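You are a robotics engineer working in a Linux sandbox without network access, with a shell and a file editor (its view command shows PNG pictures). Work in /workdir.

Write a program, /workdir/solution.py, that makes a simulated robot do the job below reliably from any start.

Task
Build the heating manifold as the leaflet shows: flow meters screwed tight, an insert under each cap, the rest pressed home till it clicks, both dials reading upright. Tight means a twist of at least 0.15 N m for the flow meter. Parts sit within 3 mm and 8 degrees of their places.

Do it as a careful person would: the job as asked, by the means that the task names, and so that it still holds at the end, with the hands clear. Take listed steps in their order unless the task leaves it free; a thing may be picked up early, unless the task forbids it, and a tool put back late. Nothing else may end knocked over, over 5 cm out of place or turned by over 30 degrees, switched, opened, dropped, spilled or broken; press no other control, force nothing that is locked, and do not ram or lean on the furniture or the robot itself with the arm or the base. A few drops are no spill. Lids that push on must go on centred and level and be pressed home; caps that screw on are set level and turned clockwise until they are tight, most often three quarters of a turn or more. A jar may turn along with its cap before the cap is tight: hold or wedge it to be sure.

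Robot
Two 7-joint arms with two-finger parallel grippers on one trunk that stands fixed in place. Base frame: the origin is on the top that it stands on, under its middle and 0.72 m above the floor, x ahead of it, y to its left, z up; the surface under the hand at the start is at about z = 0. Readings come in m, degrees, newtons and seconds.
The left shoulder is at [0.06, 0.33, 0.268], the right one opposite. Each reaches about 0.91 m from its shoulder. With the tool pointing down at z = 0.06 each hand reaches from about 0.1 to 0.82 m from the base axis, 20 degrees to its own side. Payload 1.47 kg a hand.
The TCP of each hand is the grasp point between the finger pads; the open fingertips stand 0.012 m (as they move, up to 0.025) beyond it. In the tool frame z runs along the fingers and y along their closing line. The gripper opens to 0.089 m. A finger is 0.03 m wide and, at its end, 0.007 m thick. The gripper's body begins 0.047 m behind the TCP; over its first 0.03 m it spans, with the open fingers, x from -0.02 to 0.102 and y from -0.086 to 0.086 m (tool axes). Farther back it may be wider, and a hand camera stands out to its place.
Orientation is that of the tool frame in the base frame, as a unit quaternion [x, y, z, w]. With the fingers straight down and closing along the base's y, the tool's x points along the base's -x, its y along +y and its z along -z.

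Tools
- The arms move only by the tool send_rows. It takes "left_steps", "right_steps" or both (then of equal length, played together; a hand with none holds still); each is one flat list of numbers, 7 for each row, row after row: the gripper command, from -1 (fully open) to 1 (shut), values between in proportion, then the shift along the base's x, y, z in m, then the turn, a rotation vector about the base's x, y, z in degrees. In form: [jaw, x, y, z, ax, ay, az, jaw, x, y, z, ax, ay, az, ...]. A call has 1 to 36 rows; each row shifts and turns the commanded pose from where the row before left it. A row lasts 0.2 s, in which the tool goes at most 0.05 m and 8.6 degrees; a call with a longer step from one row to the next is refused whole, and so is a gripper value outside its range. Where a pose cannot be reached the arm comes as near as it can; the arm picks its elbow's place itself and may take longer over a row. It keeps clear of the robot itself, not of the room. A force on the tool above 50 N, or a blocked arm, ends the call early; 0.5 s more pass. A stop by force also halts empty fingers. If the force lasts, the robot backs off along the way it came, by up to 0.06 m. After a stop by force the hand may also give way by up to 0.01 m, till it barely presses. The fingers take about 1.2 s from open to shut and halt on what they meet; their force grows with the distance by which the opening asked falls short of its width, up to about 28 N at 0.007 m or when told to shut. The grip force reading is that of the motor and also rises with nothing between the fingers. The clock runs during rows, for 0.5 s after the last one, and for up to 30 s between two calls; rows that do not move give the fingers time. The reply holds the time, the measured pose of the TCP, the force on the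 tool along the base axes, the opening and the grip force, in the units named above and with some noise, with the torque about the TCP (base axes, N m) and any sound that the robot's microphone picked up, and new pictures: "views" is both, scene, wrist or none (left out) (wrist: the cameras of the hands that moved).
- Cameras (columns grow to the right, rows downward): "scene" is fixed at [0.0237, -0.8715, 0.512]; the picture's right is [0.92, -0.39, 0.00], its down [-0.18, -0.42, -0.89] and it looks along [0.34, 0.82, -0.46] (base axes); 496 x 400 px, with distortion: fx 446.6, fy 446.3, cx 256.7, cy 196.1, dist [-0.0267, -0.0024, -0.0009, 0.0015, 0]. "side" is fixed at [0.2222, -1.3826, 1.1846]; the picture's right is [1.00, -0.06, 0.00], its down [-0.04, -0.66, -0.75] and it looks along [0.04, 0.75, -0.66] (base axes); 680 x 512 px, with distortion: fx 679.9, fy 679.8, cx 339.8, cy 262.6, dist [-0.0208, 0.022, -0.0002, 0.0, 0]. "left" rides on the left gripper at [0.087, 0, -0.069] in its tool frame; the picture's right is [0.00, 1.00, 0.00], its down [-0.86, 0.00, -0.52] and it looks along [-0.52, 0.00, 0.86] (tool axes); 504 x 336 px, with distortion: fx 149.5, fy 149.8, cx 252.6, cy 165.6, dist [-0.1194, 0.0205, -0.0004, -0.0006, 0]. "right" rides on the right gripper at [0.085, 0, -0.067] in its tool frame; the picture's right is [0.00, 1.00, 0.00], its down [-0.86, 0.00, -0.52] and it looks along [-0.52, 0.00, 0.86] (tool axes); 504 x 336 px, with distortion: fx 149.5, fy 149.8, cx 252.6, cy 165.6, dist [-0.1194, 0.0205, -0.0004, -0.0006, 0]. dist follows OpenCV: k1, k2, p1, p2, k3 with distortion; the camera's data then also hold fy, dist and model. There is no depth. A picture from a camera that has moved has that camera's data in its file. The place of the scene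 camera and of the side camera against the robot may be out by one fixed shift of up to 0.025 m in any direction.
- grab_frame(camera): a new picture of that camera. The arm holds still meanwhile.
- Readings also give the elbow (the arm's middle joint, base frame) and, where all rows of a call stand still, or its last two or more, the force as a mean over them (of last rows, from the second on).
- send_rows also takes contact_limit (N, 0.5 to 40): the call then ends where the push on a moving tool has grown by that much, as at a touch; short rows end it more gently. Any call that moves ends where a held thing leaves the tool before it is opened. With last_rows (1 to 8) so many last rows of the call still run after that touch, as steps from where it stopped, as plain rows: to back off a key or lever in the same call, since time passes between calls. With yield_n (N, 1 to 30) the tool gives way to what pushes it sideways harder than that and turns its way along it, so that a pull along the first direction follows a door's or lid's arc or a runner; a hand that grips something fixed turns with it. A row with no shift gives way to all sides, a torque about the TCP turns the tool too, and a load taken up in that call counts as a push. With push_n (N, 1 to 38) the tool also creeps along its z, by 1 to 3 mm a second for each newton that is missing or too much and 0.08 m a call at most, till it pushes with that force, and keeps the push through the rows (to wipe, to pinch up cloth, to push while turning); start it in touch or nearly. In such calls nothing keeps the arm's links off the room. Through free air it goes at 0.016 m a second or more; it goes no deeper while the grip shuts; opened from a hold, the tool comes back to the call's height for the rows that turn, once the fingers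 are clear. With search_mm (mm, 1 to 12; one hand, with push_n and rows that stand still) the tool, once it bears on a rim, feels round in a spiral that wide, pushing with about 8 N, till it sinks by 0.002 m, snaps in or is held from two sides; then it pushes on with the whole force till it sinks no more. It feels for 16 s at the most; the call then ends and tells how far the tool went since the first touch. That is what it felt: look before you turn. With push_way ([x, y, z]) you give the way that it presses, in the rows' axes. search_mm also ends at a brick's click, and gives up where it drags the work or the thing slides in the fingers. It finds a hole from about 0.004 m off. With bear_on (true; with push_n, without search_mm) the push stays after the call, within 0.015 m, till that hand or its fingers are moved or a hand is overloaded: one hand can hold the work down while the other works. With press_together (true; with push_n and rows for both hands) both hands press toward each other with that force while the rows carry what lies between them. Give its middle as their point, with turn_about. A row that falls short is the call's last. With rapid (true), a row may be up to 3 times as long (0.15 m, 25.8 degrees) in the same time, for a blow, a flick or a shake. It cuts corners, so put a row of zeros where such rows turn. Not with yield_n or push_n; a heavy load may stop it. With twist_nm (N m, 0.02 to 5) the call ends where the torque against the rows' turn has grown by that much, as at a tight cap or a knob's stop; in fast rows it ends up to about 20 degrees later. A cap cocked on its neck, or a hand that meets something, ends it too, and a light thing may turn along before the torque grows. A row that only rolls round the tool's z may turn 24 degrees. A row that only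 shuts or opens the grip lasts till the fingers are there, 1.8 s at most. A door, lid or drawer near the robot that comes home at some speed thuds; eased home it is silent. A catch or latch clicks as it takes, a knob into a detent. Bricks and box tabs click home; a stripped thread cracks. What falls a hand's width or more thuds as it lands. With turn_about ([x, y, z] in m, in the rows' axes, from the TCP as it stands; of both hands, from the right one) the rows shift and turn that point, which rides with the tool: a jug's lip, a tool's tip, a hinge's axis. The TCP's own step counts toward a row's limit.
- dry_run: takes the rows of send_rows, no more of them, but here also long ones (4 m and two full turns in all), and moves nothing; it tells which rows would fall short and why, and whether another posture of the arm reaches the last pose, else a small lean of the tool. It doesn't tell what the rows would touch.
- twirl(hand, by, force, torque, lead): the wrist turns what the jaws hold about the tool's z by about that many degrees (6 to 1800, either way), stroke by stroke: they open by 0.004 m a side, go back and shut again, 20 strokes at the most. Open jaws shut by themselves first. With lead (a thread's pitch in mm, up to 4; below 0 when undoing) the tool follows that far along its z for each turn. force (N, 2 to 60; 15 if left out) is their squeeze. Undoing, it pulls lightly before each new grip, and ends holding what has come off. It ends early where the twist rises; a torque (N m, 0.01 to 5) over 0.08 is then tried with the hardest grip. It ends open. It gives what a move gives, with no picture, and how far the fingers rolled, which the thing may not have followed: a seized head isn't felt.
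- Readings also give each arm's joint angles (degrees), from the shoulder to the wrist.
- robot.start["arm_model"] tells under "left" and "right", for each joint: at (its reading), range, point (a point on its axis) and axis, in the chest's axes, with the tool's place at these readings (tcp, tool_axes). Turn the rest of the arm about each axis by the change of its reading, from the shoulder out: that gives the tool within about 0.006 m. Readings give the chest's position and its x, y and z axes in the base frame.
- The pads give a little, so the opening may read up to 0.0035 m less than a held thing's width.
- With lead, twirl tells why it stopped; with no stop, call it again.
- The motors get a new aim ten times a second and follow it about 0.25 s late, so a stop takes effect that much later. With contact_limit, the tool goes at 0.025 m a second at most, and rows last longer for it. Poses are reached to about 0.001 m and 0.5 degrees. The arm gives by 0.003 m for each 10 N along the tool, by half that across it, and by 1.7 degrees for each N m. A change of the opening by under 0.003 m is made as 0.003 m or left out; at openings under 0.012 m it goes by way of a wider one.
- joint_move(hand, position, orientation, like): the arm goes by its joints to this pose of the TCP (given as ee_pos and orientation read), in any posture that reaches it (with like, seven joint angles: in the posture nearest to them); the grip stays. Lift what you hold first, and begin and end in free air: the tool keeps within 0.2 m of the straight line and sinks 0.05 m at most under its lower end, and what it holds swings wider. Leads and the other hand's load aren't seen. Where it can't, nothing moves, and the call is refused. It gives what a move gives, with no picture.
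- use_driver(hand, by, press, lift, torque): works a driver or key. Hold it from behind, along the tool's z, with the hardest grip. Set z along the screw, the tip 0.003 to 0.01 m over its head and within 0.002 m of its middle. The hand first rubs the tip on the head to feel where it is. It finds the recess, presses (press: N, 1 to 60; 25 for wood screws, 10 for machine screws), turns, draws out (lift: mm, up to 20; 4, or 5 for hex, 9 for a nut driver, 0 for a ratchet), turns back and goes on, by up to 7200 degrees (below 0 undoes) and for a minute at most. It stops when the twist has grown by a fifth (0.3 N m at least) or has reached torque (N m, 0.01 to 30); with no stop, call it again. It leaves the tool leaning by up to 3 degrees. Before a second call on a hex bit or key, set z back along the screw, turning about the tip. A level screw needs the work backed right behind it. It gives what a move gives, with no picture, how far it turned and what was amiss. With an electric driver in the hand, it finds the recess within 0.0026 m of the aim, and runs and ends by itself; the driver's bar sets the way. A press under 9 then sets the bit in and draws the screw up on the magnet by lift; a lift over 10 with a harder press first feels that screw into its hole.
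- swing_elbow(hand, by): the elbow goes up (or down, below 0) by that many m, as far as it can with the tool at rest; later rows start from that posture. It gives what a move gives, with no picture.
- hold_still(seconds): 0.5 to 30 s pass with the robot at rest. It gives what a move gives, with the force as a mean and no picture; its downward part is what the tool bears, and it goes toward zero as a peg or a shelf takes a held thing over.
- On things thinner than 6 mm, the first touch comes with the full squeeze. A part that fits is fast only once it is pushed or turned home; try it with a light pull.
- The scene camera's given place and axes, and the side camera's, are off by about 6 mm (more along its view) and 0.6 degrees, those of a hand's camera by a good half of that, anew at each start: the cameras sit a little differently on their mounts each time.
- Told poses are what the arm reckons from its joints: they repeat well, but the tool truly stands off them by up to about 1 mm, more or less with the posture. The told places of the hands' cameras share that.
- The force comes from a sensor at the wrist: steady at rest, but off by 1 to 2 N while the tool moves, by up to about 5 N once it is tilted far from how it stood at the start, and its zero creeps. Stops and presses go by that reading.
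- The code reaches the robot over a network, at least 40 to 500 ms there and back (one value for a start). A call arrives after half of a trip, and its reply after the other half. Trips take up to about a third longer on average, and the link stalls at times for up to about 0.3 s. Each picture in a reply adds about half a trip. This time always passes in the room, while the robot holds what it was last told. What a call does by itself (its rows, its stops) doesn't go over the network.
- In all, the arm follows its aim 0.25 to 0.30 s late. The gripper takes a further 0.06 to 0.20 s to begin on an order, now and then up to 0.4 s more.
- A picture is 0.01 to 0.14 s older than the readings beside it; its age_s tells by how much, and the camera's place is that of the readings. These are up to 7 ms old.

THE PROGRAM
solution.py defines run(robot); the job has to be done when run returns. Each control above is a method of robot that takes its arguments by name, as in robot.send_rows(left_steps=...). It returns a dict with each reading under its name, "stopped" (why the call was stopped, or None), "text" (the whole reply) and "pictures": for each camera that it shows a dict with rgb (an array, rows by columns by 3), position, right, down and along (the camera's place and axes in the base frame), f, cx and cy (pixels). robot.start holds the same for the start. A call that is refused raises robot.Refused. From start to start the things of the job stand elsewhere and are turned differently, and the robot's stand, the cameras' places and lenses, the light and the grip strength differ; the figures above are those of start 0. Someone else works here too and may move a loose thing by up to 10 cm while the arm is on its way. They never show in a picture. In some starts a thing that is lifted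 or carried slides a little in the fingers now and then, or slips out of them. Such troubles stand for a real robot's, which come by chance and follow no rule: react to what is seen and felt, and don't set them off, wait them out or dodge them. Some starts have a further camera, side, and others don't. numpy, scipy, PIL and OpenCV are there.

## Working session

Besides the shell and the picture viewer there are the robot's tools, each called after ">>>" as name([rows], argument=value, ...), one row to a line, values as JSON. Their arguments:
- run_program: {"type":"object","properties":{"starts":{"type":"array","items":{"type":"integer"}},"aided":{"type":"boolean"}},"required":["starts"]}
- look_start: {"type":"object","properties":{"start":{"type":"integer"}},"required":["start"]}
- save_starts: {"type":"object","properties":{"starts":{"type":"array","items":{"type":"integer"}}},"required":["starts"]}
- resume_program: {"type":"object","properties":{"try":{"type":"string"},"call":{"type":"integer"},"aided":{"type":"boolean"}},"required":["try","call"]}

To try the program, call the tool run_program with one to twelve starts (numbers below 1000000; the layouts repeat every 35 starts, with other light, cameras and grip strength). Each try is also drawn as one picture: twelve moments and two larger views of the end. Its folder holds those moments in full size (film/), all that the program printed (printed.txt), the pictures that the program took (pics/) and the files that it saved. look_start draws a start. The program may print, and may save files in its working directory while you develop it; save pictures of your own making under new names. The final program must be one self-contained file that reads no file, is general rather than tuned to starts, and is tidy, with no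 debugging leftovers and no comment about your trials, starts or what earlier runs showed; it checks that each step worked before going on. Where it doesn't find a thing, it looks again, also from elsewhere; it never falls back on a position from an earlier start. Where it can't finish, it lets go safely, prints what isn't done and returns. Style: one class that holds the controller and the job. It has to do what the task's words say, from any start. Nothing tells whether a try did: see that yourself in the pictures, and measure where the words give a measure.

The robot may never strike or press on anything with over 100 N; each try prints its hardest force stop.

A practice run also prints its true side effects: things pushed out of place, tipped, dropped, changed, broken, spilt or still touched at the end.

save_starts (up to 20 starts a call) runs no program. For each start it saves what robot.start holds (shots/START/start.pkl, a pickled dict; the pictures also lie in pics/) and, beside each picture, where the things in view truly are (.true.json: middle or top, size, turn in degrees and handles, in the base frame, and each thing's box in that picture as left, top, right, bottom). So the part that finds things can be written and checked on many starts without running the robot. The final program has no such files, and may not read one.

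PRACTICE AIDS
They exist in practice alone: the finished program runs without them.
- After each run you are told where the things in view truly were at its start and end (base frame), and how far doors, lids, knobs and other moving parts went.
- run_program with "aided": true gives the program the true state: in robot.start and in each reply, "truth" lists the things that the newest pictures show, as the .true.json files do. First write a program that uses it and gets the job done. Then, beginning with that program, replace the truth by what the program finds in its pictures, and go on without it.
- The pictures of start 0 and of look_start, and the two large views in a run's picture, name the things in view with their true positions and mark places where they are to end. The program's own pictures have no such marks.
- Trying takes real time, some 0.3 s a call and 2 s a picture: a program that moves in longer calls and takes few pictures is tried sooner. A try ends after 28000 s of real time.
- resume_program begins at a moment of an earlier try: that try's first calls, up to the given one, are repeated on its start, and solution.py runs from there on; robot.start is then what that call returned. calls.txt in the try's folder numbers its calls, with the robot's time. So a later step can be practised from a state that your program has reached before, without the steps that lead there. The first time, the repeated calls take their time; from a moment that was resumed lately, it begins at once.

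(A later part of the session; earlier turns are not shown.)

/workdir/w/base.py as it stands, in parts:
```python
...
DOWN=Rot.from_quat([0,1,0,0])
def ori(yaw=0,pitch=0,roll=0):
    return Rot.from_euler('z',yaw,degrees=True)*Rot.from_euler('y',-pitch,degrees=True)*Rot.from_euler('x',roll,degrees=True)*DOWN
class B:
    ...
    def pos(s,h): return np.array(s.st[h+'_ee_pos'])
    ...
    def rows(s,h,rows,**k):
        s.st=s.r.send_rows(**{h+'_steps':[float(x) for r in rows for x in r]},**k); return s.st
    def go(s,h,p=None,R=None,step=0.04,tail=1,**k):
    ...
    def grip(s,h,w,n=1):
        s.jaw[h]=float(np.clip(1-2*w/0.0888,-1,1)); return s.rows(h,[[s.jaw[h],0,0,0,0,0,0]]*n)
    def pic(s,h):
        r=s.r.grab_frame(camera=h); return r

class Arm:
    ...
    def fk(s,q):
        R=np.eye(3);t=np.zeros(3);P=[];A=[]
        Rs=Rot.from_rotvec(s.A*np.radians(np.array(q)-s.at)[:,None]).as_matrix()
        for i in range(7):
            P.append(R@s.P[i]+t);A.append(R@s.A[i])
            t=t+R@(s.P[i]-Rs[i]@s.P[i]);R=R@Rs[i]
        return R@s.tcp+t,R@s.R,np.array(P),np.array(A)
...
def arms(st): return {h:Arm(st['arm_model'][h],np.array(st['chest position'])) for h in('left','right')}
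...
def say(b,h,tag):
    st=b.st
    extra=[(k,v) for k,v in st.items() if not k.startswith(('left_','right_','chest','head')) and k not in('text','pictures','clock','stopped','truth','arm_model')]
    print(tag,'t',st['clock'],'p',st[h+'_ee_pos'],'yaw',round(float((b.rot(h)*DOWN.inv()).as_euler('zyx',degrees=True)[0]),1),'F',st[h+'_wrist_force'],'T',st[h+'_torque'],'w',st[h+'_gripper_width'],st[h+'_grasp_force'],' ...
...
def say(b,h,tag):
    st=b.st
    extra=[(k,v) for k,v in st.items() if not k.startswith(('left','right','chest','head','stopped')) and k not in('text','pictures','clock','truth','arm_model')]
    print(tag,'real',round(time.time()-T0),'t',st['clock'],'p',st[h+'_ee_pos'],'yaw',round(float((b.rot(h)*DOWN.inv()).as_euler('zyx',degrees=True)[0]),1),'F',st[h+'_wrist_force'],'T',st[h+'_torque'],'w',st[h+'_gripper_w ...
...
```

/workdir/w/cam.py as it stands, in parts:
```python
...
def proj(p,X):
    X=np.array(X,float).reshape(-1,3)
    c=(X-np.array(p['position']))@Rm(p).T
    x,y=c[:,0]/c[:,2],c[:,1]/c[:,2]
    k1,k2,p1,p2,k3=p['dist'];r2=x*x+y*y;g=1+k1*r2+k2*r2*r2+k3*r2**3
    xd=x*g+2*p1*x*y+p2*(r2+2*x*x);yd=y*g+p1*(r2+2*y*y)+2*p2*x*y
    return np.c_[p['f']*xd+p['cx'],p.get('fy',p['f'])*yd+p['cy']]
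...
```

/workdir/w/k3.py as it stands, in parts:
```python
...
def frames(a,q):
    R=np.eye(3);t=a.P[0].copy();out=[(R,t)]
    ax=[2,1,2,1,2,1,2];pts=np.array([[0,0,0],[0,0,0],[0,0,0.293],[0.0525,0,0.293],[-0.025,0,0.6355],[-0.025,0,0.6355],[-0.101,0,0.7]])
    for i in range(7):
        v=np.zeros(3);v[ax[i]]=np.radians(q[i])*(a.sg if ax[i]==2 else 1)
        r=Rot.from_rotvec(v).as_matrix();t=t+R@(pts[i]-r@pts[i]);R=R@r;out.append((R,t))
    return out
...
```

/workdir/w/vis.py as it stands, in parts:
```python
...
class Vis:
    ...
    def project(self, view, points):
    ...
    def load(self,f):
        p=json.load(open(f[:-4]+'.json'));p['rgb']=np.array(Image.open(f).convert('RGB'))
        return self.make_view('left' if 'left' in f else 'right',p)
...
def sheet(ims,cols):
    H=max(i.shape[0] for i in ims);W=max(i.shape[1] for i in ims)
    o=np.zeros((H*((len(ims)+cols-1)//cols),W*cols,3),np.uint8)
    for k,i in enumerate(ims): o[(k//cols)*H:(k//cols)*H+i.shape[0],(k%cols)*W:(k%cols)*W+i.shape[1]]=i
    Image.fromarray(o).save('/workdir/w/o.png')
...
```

View /workdir/w/o.png

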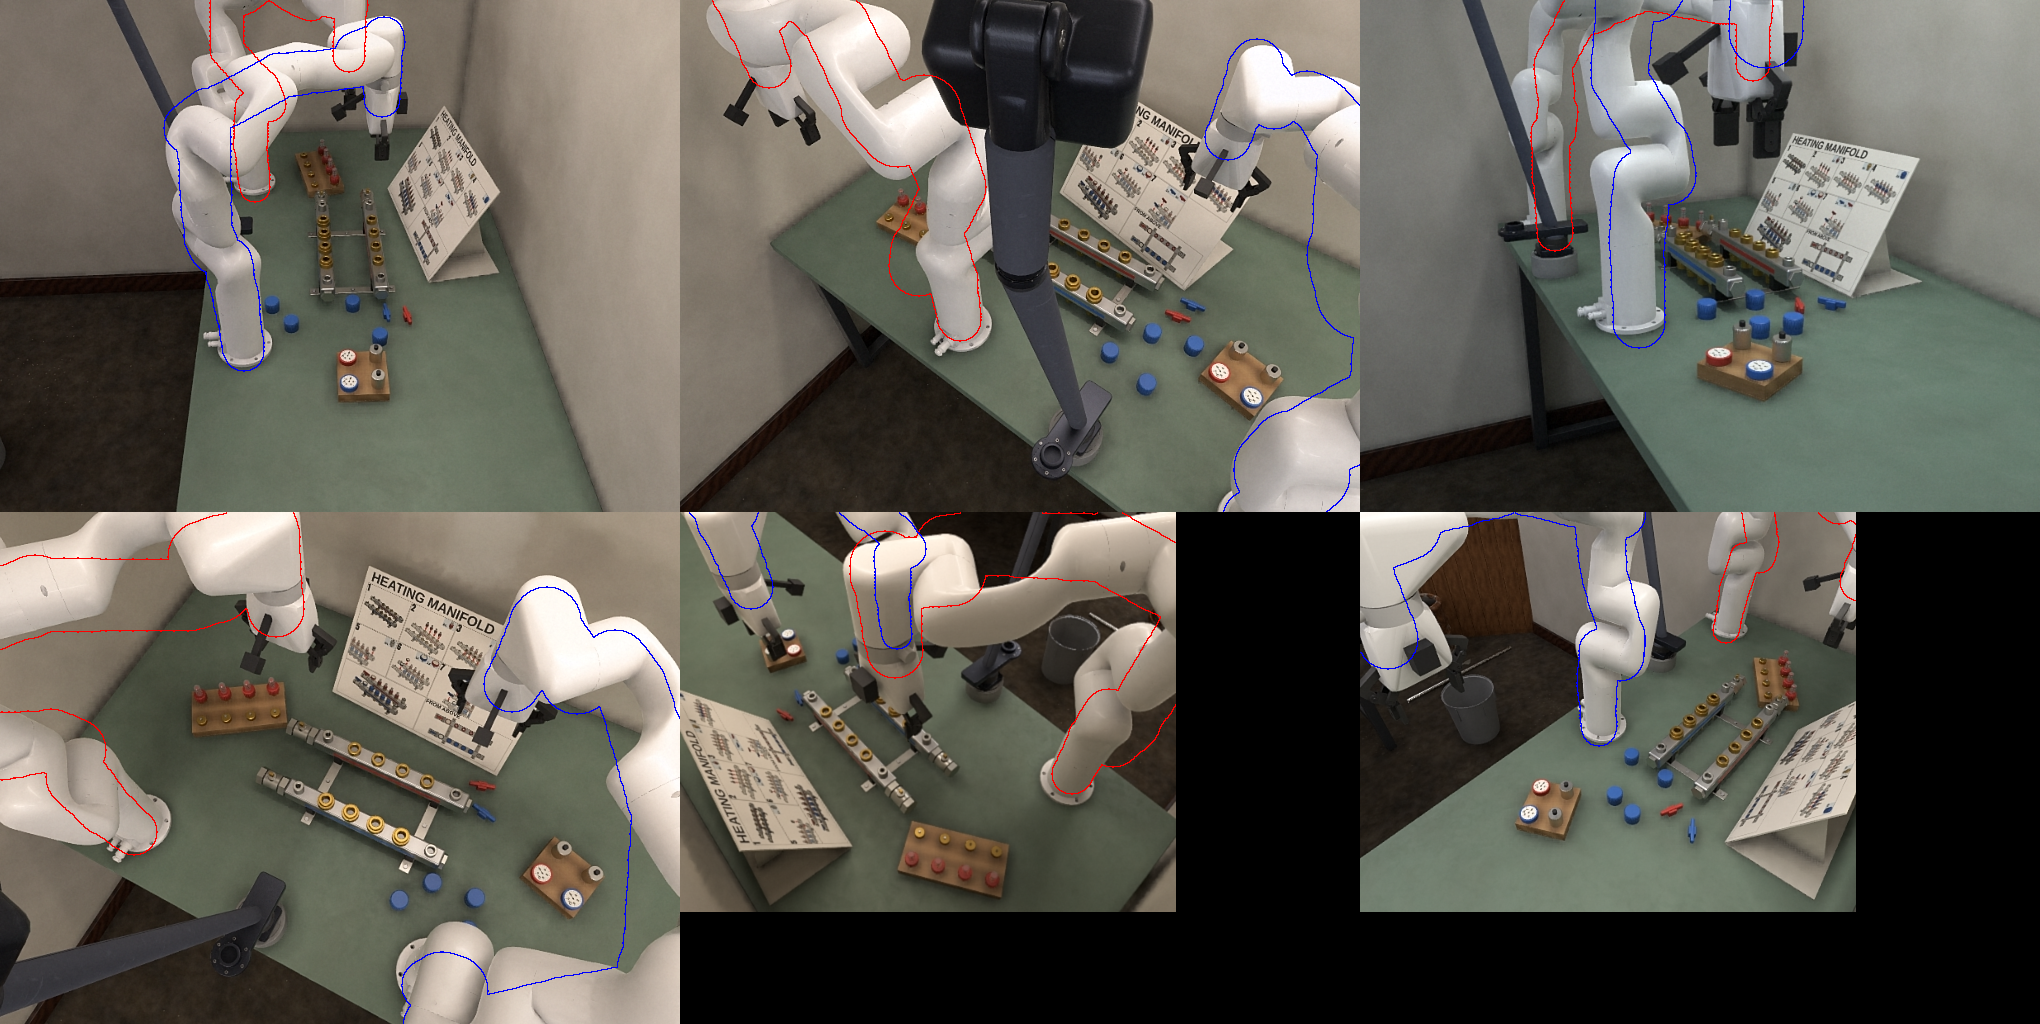

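```bash
cd /workdir/w; cat > k4.py <<'EOF'
exec(open('k3.py').read().split('ims=[]')[0])
import itertools
D=[]
for s in range(35):
    st=pickle.load(open(f'../shots/{s}/start.pkl','rb'))
    for cam in ('side','scene'):
        if cam not in st['pictures']: continue
        p=st['pictures'][cam];rgb=cv2.GaussianBlur(p['rgb'].astype(np.float32),(0,0),1)
        bg=(rgb[...,1]>rgb[...,0]*1.03)&(rgb[...,1]>rgb[...,2]*1.03)&(rgb.max(2)<150)|(rgb.max(2)<50)
        D.append((p,bg,{h:frames(arms(st)[h],st[h+'_joint angles']) for h in('left','right')}))
def frac(h,k,c,r):
    n=b=0
    for p,bg,F in D:
        w=F[h][k][0]@np.array(c)+F[h][k][1];d=(w-p['position'])@p['along']
        if d<0.3: continue
        a=np.linspace(0,6.28,12,endpoint=False);uv=proj(p,w)[0]+np.c_[np.cos(a),np.sin(a)]*r*p['f']/d
        ok=(uv[:,0]>0)&(uv[:,1]>0)&(uv[:,0]<bg.shape[1]-1)&(uv[:,1]<bg.shape[0]-1);uv=uv[ok].astype(int)
        n+=len(uv);b+=bg[uv[:,1],uv[:,0]].sum()
    return b/max(n,1)
for h in('left','right'):
    for k,x,z in((1,0,0),(2,0,0),(2,0,0.06),(2,0,0.12),(3,0.0525,0.293),(4,0.0525,0.293),(4,0.02,0.35),(4,-0.025,0.42),(5,-0.025,0.5),(5,-0.025,0.56),(5,-0.025,0.6355),(6,-0.101,0.6355),(6,-0.101,0.61)):
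        print(h,k,x,z,' '.join('%2d'%(100*frac(h,k,(x,y,z),0.03)) for y in np.arange(-0.12,0.121,0.02)))
EOF
python3 k4.py
```

```text
left 1 0 0 13  8  1  0  0  0  0  0  6 13 20 28 30
left 2 0 0 13  8  1  0  0  0  0  0  6 13 20 28 30
left 2 0 0.06  9  3  1  0  0  0  1  4  7 12 19 24 27
left 2 0 0.12 11  4  1  0  1  0  0  4  8 12 19 24 28
left 3 0.0525 0.293 28 25 20 13 10  6  4  3  3  3  9 18 30
left 4 0.0525 0.293 28 25 20 13 10  6  4  3  3  3  9 18 30
left 4 0.02 0.35 28 26 20 19 17 12 10  7  6  5  9 17 30
left 4 -0.025 0.42 40 39 35 30 20 10  3  4  7 11 18 29 41
left 5 -0.025 0.5 52 47 42 34 25 16  7  7 13 20 31 39 45
left 5 -0.025 0.56 53 51 48 47 40 36 29 24 17 16 20 25 32
left 5 -0.025 0.6355 40 33 25 18  8  2  1  0  0  6 11 18 27
left 6 -0.101 0.6355 12  9  5  3  2  0  0  2  8 13 17 21 23
left 6 -0.101 0.61 11  7  6  4  2  2  2  7 10 16 20 22 20
right 1 0 0 49 40 30 20 10  3  3  4  4  4  5 14 24
right 2 0 0 49 40 30 20 10  3  3  4  4  4  5 14 24
right 2 0 0.06 39 34 24 17 11  7  4  3  4  3  4 11 20
right 2 0 0.12 31 30 24 18 14  6  2  2  2  3  5  8 15
right 3 0.0525 0.293 14  7  2  0  0  0  1  1  4 10 17 21 28
right 4 0.0525 0.293 14  7  2  0  0  0  1  1  4 10 17 21 28
right 4 0.02 0.35  8  4  1  1  2  4  9 14 21 25 31 30 29
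right 4 -0.025 0.42 17 17 14  9  5  2  0  5 16 27 37 42 47
right 5 -0.025 0.5 29 22 17 13  9  5  9 17 27 34 42 46 46
right 5 -0.025 0.56 15 10  7  9 12 18 27 33 37 41 42 41 40
right 5 -0.025 0.6355  8  5  2  1  1  1  1  2  9 17 22 28 32
right 6 -0.101 0.6355  8  8  7  5  5  3  0  3  7 10 15 19 22
right 6 -0.101 0.61  8  8  6  8  6  4  4  5  7 10 14 17 19
```

```bash
cd /workdir/w; cat > m3.py <<'EOF'
from vis import *
V=Vis();p0=pickle.load(open('par0.pkl','rb'))
for h in V.mount: V.mount[h]=np.array([p0[f'{h}{k}'] for k in range(6)])
def plane(f,x):
    vw=V.load(f);res=0.0004
    # tool frame from the camera's axes
    ty=vw.axes[0];tx=-0.857*vw.axes[1]-0.515*vw.axes[2];tz=np.cross(tx,ty)
    o=vw.position-0.087*tx+0.069*tz
    a=np.arange(450)*res-0.09;b=np.arange(250)*res-0.06
    P=o+x*tx+a[None,:,None]*ty+b[:,None,None]*tz
    uv=V.project(vw,P).astype(np.float32)
    im=np.clip(cv2.remap(vw.rgb,uv[...,0],uv[...,1],cv2.INTER_CUBIC)*2.2,0,255).astype(np.uint8)
    for k in range(0,450,25): im[::3,k]=(0,255,255) if k!=225 else (255,255,0)
    for k in range(0,250,25): im[k,::3]=(0,255,255) if k!=150 else (255,255,0)
    return cv2.resize(im,None,fx=1.5,fy=1.5)
R='../runs/008_start0/pics/'
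sheet([plane(R+f,x) for f in('000_left.png','012_left.png','028_left.png') for x in (0.015,0.0)],2)
EOF
python3 m3.py
```

```text
(no output)
```

View /workdir/w/o.png

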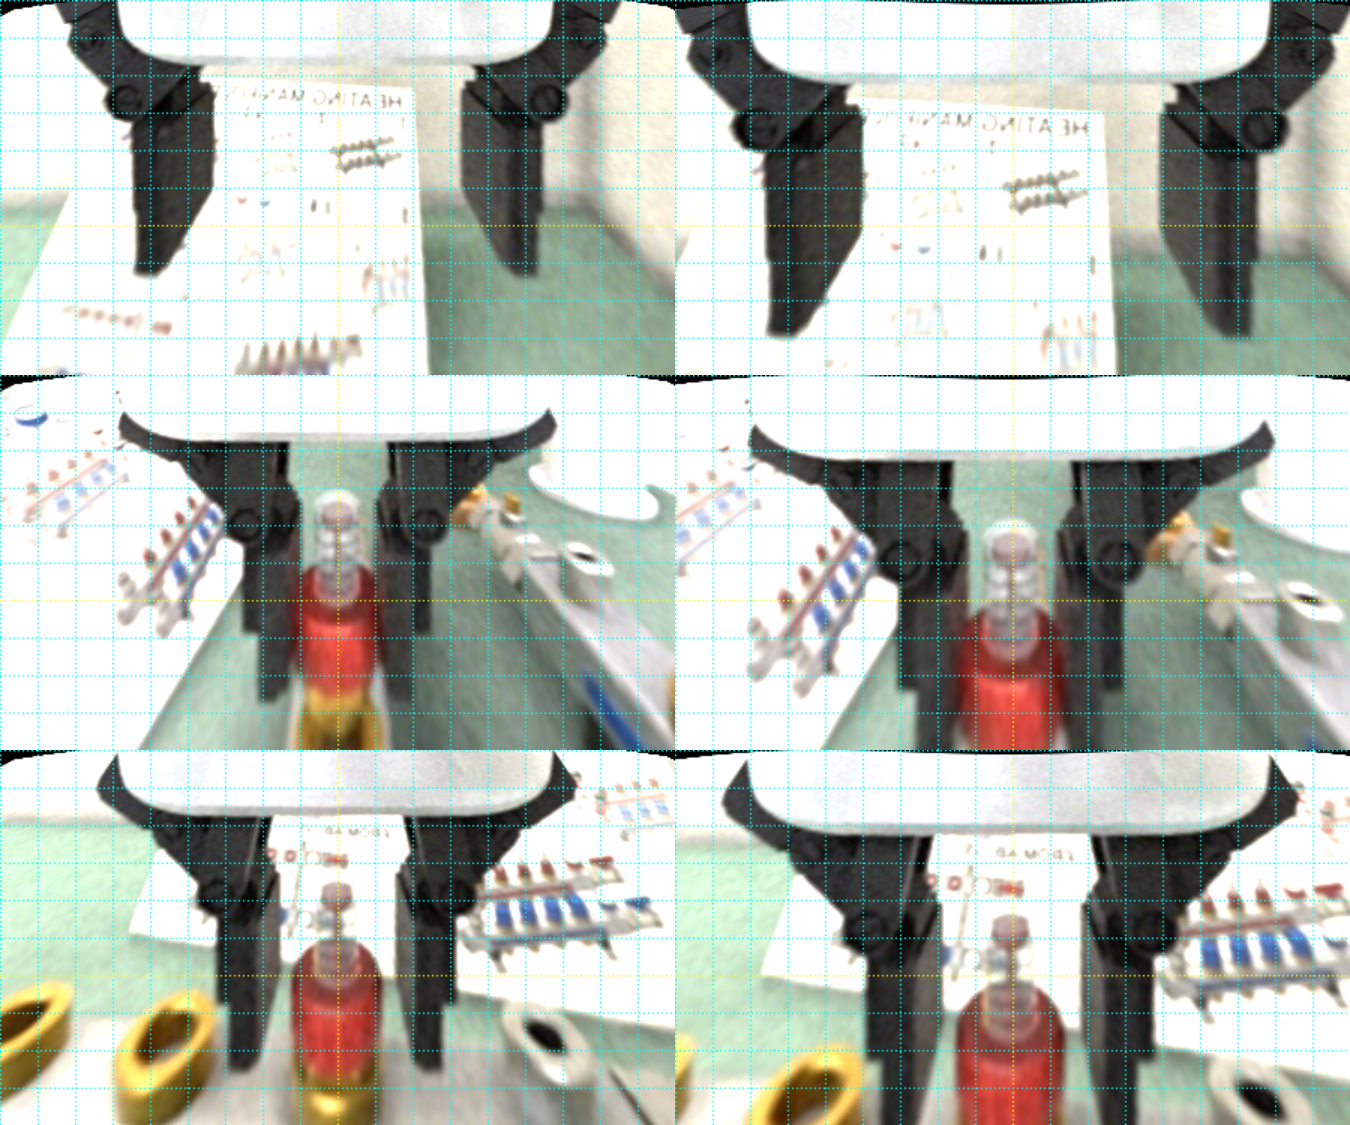

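```bash
cd /workdir; cat >> w/base.py <<'EOF'
def turn(axis,a):
    a=np.radians(np.asarray(a,float));c,s=np.cos(a),np.sin(a);R=np.zeros(a.shape+(3,3));i,j=(axis+1)%3,(axis+2)%3
    R[...,axis,axis]=1;R[...,i,i]=R[...,j,j]=c;R[...,j,i]=s;R[...,i,j]=-s;return R
def allik(h,p,R):
    sg=-1 if h=='left' else 1;S=np.array([0.06,-0.33*sg,0.268])
    q7=np.repeat(np.arange(-160,161,5.),4);n=len(q7);b5=np.tile([1,1,-1,-1],n//4);b2=np.tile([1,-1],n//2)
    R6=R@np.diag([-1,-1,1.])@turn(2,-q7*sg);d=p-R6@[-0.076,0,0.246]-S;L=np.linalg.norm(d,axis=1)
    u=np.array([0.0525,0,0.293]);f=np.array([-0.0775,0,0.3425])
    with np.errstate(invalid='ignore'):
        q4=np.degrees(np.arccos((L**2-u@u-f@f)/2/np.linalg.norm(u)/np.linalg.norm(f))+np.arctan2(u[0],u[2])-np.arctan2(f[0],f[2]))
        d4=turn(1,-q4)@u+f;e=np.einsum('ni,nij->nj',d,R6)
        q6=np.arctan2(-e[:,0],e[:,2])+b5*np.arccos(d4[:,2]/np.hypot(e[:,0],e[:,2]));q6=np.degrees(q6)
        R5=R6@turn(1,-q6);g=np.einsum('ni,nij->nj',d,R5)
        q5=np.degrees(np.arctan2(-g[:,1]*np.sign(d4[:,0]),g[:,0]*np.sign(d4[:,0])))
        R3=R5@turn(2,-q5)@turn(1,-q4)
        q2=b2*np.arccos(R3[:,2,2]);q1=np.arctan2(b2*R3[:,1,2],b2*R3[:,0,2]);q3=np.arctan2(b2*R3[:,2,1],-b2*R3[:,2,0])
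    q=np.c_[sg*np.degrees(q1),np.degrees(q2),sg*np.degrees(q3),q4,sg*q5,(q6+180)%360-180,q7]
    return q[np.all((q>[-170,-110,-170,25,-168,-90,-170])&(q<[170,110,170,176,168,170,170]),axis=1)]
def tl(yaw,tilt): return Rot.from_euler('z',yaw,degrees=True)*DOWN*Rot.from_euler('y',tilt,degrees=True)
def jq(b,h,p,R,flip=False):
    q=allik(h,np.array(p,float),R.as_matrix());q=q[(np.abs(q[:,4])>90)==flip]
    q=q[np.argmin(np.abs(q[:,2])+np.abs(np.abs(q[:,4])-(155 if flip else 0)))]
    t=b.st['clock']
    b.st=b.r.joint_move(hand=h,position=[float(x) for x in p],orientation=[float(x) for x in R.as_quat()],like=[float(x) for x in q])
    print('jq',h,q.round(0),b.st[h+'_joint angles'],round(b.st['clock']-t,1),((b.pos(h)-p)*1000).round(1),b.st['stopped'])
EOF
cd w; cat > k5.py <<'EOF'
from base import *
np.set_printoptions(precision=3,suppress=True,linewidth=170)
st=pickle.load(open('../shots/0/start.pkl','rb'))
for h,p,R in (('left',[0.35,0.1,0.1],ori(90)),('right',[0.168,-0.277,0.04],tl(200,20)),('right',[0.168,-0.277,0.04],tl(200,-20))):
    q=allik(h,np.array(p),R.as_matrix());a=arms(st)[h];print(len(q),R.as_matrix()[:,2])
    for x in q[::4]:
        t,Rr,P,A=a.fk(x);print(x.round(0),((t-p)*1000).round(1),np.abs(Rr-R.as_matrix()).max().round(4),P[3])
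EOF
python3 k5.py
```

```text
70 [ 0.  0. -1.]
[ 126.   85. -103.  140.   77.   94. -105.] [-0.2  0.1 -0.9] 0.0002 [-0.072  0.065  0.303]
[133.  52. -98. 143.  59.  65. -95.] [-0.2  0.1 -0.9] 0.0002 [-0.057  0.131  0.456]
[ 138.   34. -100.  145.   45.   52.  -85.] [-0.2  0.1 -0.9] 0.0002 [-0.022  0.187  0.516]
[ 145.   22. -105.  146.   31.   44.  -75.] [-0.2  0.1 -0.8] 0.0002 [0.01  0.233 0.545]
[ 157.   13. -118.  147.   18.   40.  -65.] [-0.2  0.1 -0.8] 0.0001 [0.039 0.271 0.559]
[ 15.  -7.  24. 148.   5.  39. -55.] [-0.2  0.1 -0.8] 0.0001 [0.066 0.306 0.565]
[ 79.  -8. -41. 148.  -9.  39. -45.] [-0.2  0.1 -0.8] 0.0001 [0.093 0.34  0.564]
[105. -16. -67. 147. -22.  41. -35.] [-0.2  0.1 -0.8] 0.0001 [0.122 0.375 0.556]
[115. -25. -77. 146. -35.  46. -25.] [-0.2  0.1 -0.8] 0.0001 [0.154 0.414 0.538]
[120. -39. -81. 144. -49.  55. -15.] [-0.2  0.1 -0.8] 0.0001 [0.194 0.457 0.502]
[125. -59. -81. 142. -64.  71.  -5.] [-0.1  0.1 -0.8] 0.0001 [0.245 0.504 0.424]
[ -83.  -69.   87.  123. -109.  -80.   65.] [-0.1  0.1 -0.8] 0.0002 [0.078 0.054 0.378]
[ -84.  -50.   98.  121. -123.  -65.   75.] [-0.1  0.1 -0.8] 0.0002 [0.089 0.097 0.451]
[ -89.  -39.  108.  119. -135.  -57.   85.] [-0.1  0.1 -0.8] 0.0002 [0.105 0.134 0.487]
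[ -95.  -31.  119.  117. -146.  -52.   95.] [-0.1  0.1 -0.8] 0.0002 [0.122 0.164 0.507]
[-105.  -25.  134.  116. -156.  -49.  105.] [-0.1  0.1 -0.8] 0.0002 [0.137 0.189 0.519]
[-119.  -21.  151.  115. -166.  -47.  115.] [-0.1  0.  -0.8] 0.0002 [0.153 0.212 0.525]
[ -1.  26.  51. 116. 153. -50. 155.] [-0.2  0.1 -0.8] 0.0001 [0.221 0.293 0.516]
0 [ 0.321  0.117 -0.94 ]
72 [-0.321 -0.117 -0.94 ]
[ -23.   14.   51.  154.  168.  -38. -160.] [-0.4 -0.  -0.7] 0.0001 [ 0.169 -0.331  0.545]
[ -34.   18.   65.  154.  160.  -39. -150.] [-0.4 -0.  -0.7] 0.0001 [ 0.18  -0.354  0.539]
[ -41.   24.   74.  155.  153.  -42. -140.] [-0.4 -0.  -0.7] 0.0001 [ 0.193 -0.378  0.53 ]
[ -45.   31.   81.  157.  145.  -45. -130.] [-0.4 -0.  -0.7] 0.0001 [ 0.207 -0.404  0.516]
[ -47.   39.   85.  158.  138.  -49. -120.] [-0.4 -0.  -0.7] 0.0001 [ 0.224 -0.432  0.494]
[ -49.   49.   89.  160.  130.  -56. -110.] [-0.3 -0.  -0.7] 0.0001 [ 0.244 -0.462  0.461]
[ -50.   62.   91.  162.  122.  -65. -100.] [-0.3 -0.  -0.8] 0.0001 [ 0.266 -0.494  0.407]
[-50.  80.  91. 164. 114. -80. -90.] [-0.3 -0.  -0.8] 0.0001 [ 0.284 -0.519  0.319]
[ 149.   80. -100.  174.   65.   95.  -45.] [-0.3  0.1 -0.8] 0.0001 [-0.159 -0.137  0.327]
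[-106.   65.  107.  176.  -56.   80.   45.] [-0.3  0.2 -0.8] 0.0001 [ 0.036 -0.593  0.405]
[-100.   89.   97.  174.  -67.  101.   55.] [-0.4  0.2 -0.8] 0.0001 [ 0.059 -0.627  0.281]
[  98.   84.  -91.  165. -112.  -86.   95.] [-0.4  0.2 -0.7] 0.0002 [ 0.073 -0.034  0.3  ]
[  97.   64.  -90.  162. -120.  -69.  105.] [-0.4  0.2 -0.7] 0.0002 [ 0.08  -0.063  0.398]
[  96.   49.  -88.  160. -128.  -58.  115.] [-0.4  0.2 -0.7] 0.0002 [ 0.089 -0.102  0.458]
[  94.   39.  -85.  159. -136.  -51.  125.] [-0.5  0.1 -0.7] 0.0002 [ 0.098 -0.14   0.494]
[  91.   30.  -80.  157. -143.  -46.  135.] [-0.5  0.1 -0.7] 0.0001 [ 0.108 -0.174  0.517]
[  87.   23.  -73.  156. -151.  -42.  145.] [-0.5  0.1 -0.7] 0.0001 [ 0.117 -0.203  0.531]
[  79.   18.  -63.  155. -158.  -40.  155.] [-0.5  0.1 -0.7] 0.0001 [ 0.127 -0.23   0.54 ]
```

```bash
cd /workdir; sed -i 's/R6@\[-0.076,0,0.246\]/R6@[-0.076,0,0.2452]/; s/np.arange(-160,161,5.)/np.arange(-160,161,2.)/' w/base.py; cat w/base.py > solution.py; cat >> solution.py <<'EOF'
def tcp(c,R,tipz):
    R=R.as_matrix();p=np.array([c[0],c[1],0.])-R[:,2]*0.019
    low=(p+R[:,2]*0.025)[2]-0.015*abs(R[2,0]);p[2]+=tipz-low;return p
def run(robot):
    b=B(robot);X,Y=0.323,-0.0425;UP=np.array([0,0,1.])
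    for h,s in (('right',-1),('left',1)):
        a=arms(robot.start)[h];q=[0,-20,0,60,0,140,0];p,R=a.fk(q)[:2];t=b.st['clock']
        b.st=robot.joint_move(hand=h,position=p.tolist(),orientation=Rot.from_matrix(R).as_quat().tolist(),like=q);print('park',p,b.st[h+'_joint angles'],b.st['clock']-t)
    h='right'
    def job(c,R,w,tipz,flip,to,R2,dz,gap,flip2=False):
        p=tcp(c,R,tipz)
        b.grip(h,w)
        try: jq(b,h,p+UP*0.15,R,flip); jq(b,h,p+UP*0.06,R,flip)
        except robot.Refused as e: print('refused',e);return
        b.pic(h);print(robot.dry_run(right_steps=[b.jaw[h],0,0,-0.06,0,0,0])['text'][:300])
        b.go(h,p,R,step=0.005,tail=0,contact_limit=6);say(b,h,'down');print(b.st[h+'_joint angles'])
        b.grip(h,0);say(b,h,'shut');b.pic(h);b.pic('scene')
        b.go(h,p+UP*0.16,R,tail=0);say(b,h,'up');print(b.st[h+'_joint angles'])
        p=tcp(to,R2,tipz)+UP*dz
        jq(b,h,p+UP*0.09,R2,flip2);jq(b,h,p+UP*gap,R2,flip2);b.pic(h);print('seat',p)
        b.rows(h,[[1,0,0,0,0,0,0]]*2,push_n=30,search_mm=3,push_way=[0,0,-1]);say(b,h,'press');b.pic(h)
        b.grip(h,w);b.go(h,p+UP*0.09,R2,tail=0);say(b,h,'out')
    job([0.168,-0.277],tl(170,-20),0.047,0.005,True,[X-0.065+0.001,Y-0.0825],tl(-90,-20),0.075,0.014)
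    job([0.446,-0.265],tl(-82,15),0.03,0.003,False,[X+0.065,Y+0.2075+0.001],tl(-86,15),0.071,0.015)
    job([0.293,-0.406],tl(-92,0),0.05,0.027,False,[X+0.065,Y+0.145],tl(-110,0),0.059,0.025)
    a=arms(robot.start)[h];q=[0,-20,0,60,0,140,0];p,R=a.fk(q)[:2]
    b.st=robot.joint_move(hand=h,position=p.tolist(),orientation=Rot.from_matrix(R).as_quat().tolist(),like=q)
    h='left';R=ori(100);b.grip(h,0.04)
    jq(b,h,np.array([0.301,0.284,0.17]),R)
    b.go(h,[0.301,0.284,0.056],R,step=0.03);b.grip(h,0);b.go(h,[0.301,0.284,0.19],R,tail=0)
    R=ori(120);P=[X+0.065+0.001,Y+0.0825-0.001]
    jq(b,h,np.array([*P,0.19]),R);jq(b,h,np.array([*P,0.125]),R)
    b.rows(h,[[1,0,0,0,0,0,0]]*2,push_n=10,search_mm=3);say(b,h,'press')
    for tq in (0.25,0.25,0.4,0.6,0.9):
        b.st=robot.twirl(hand=h,by=1800,torque=tq,lead=1.5);say(b,h,'twirl')
EOF
```

```text
(no output)
```

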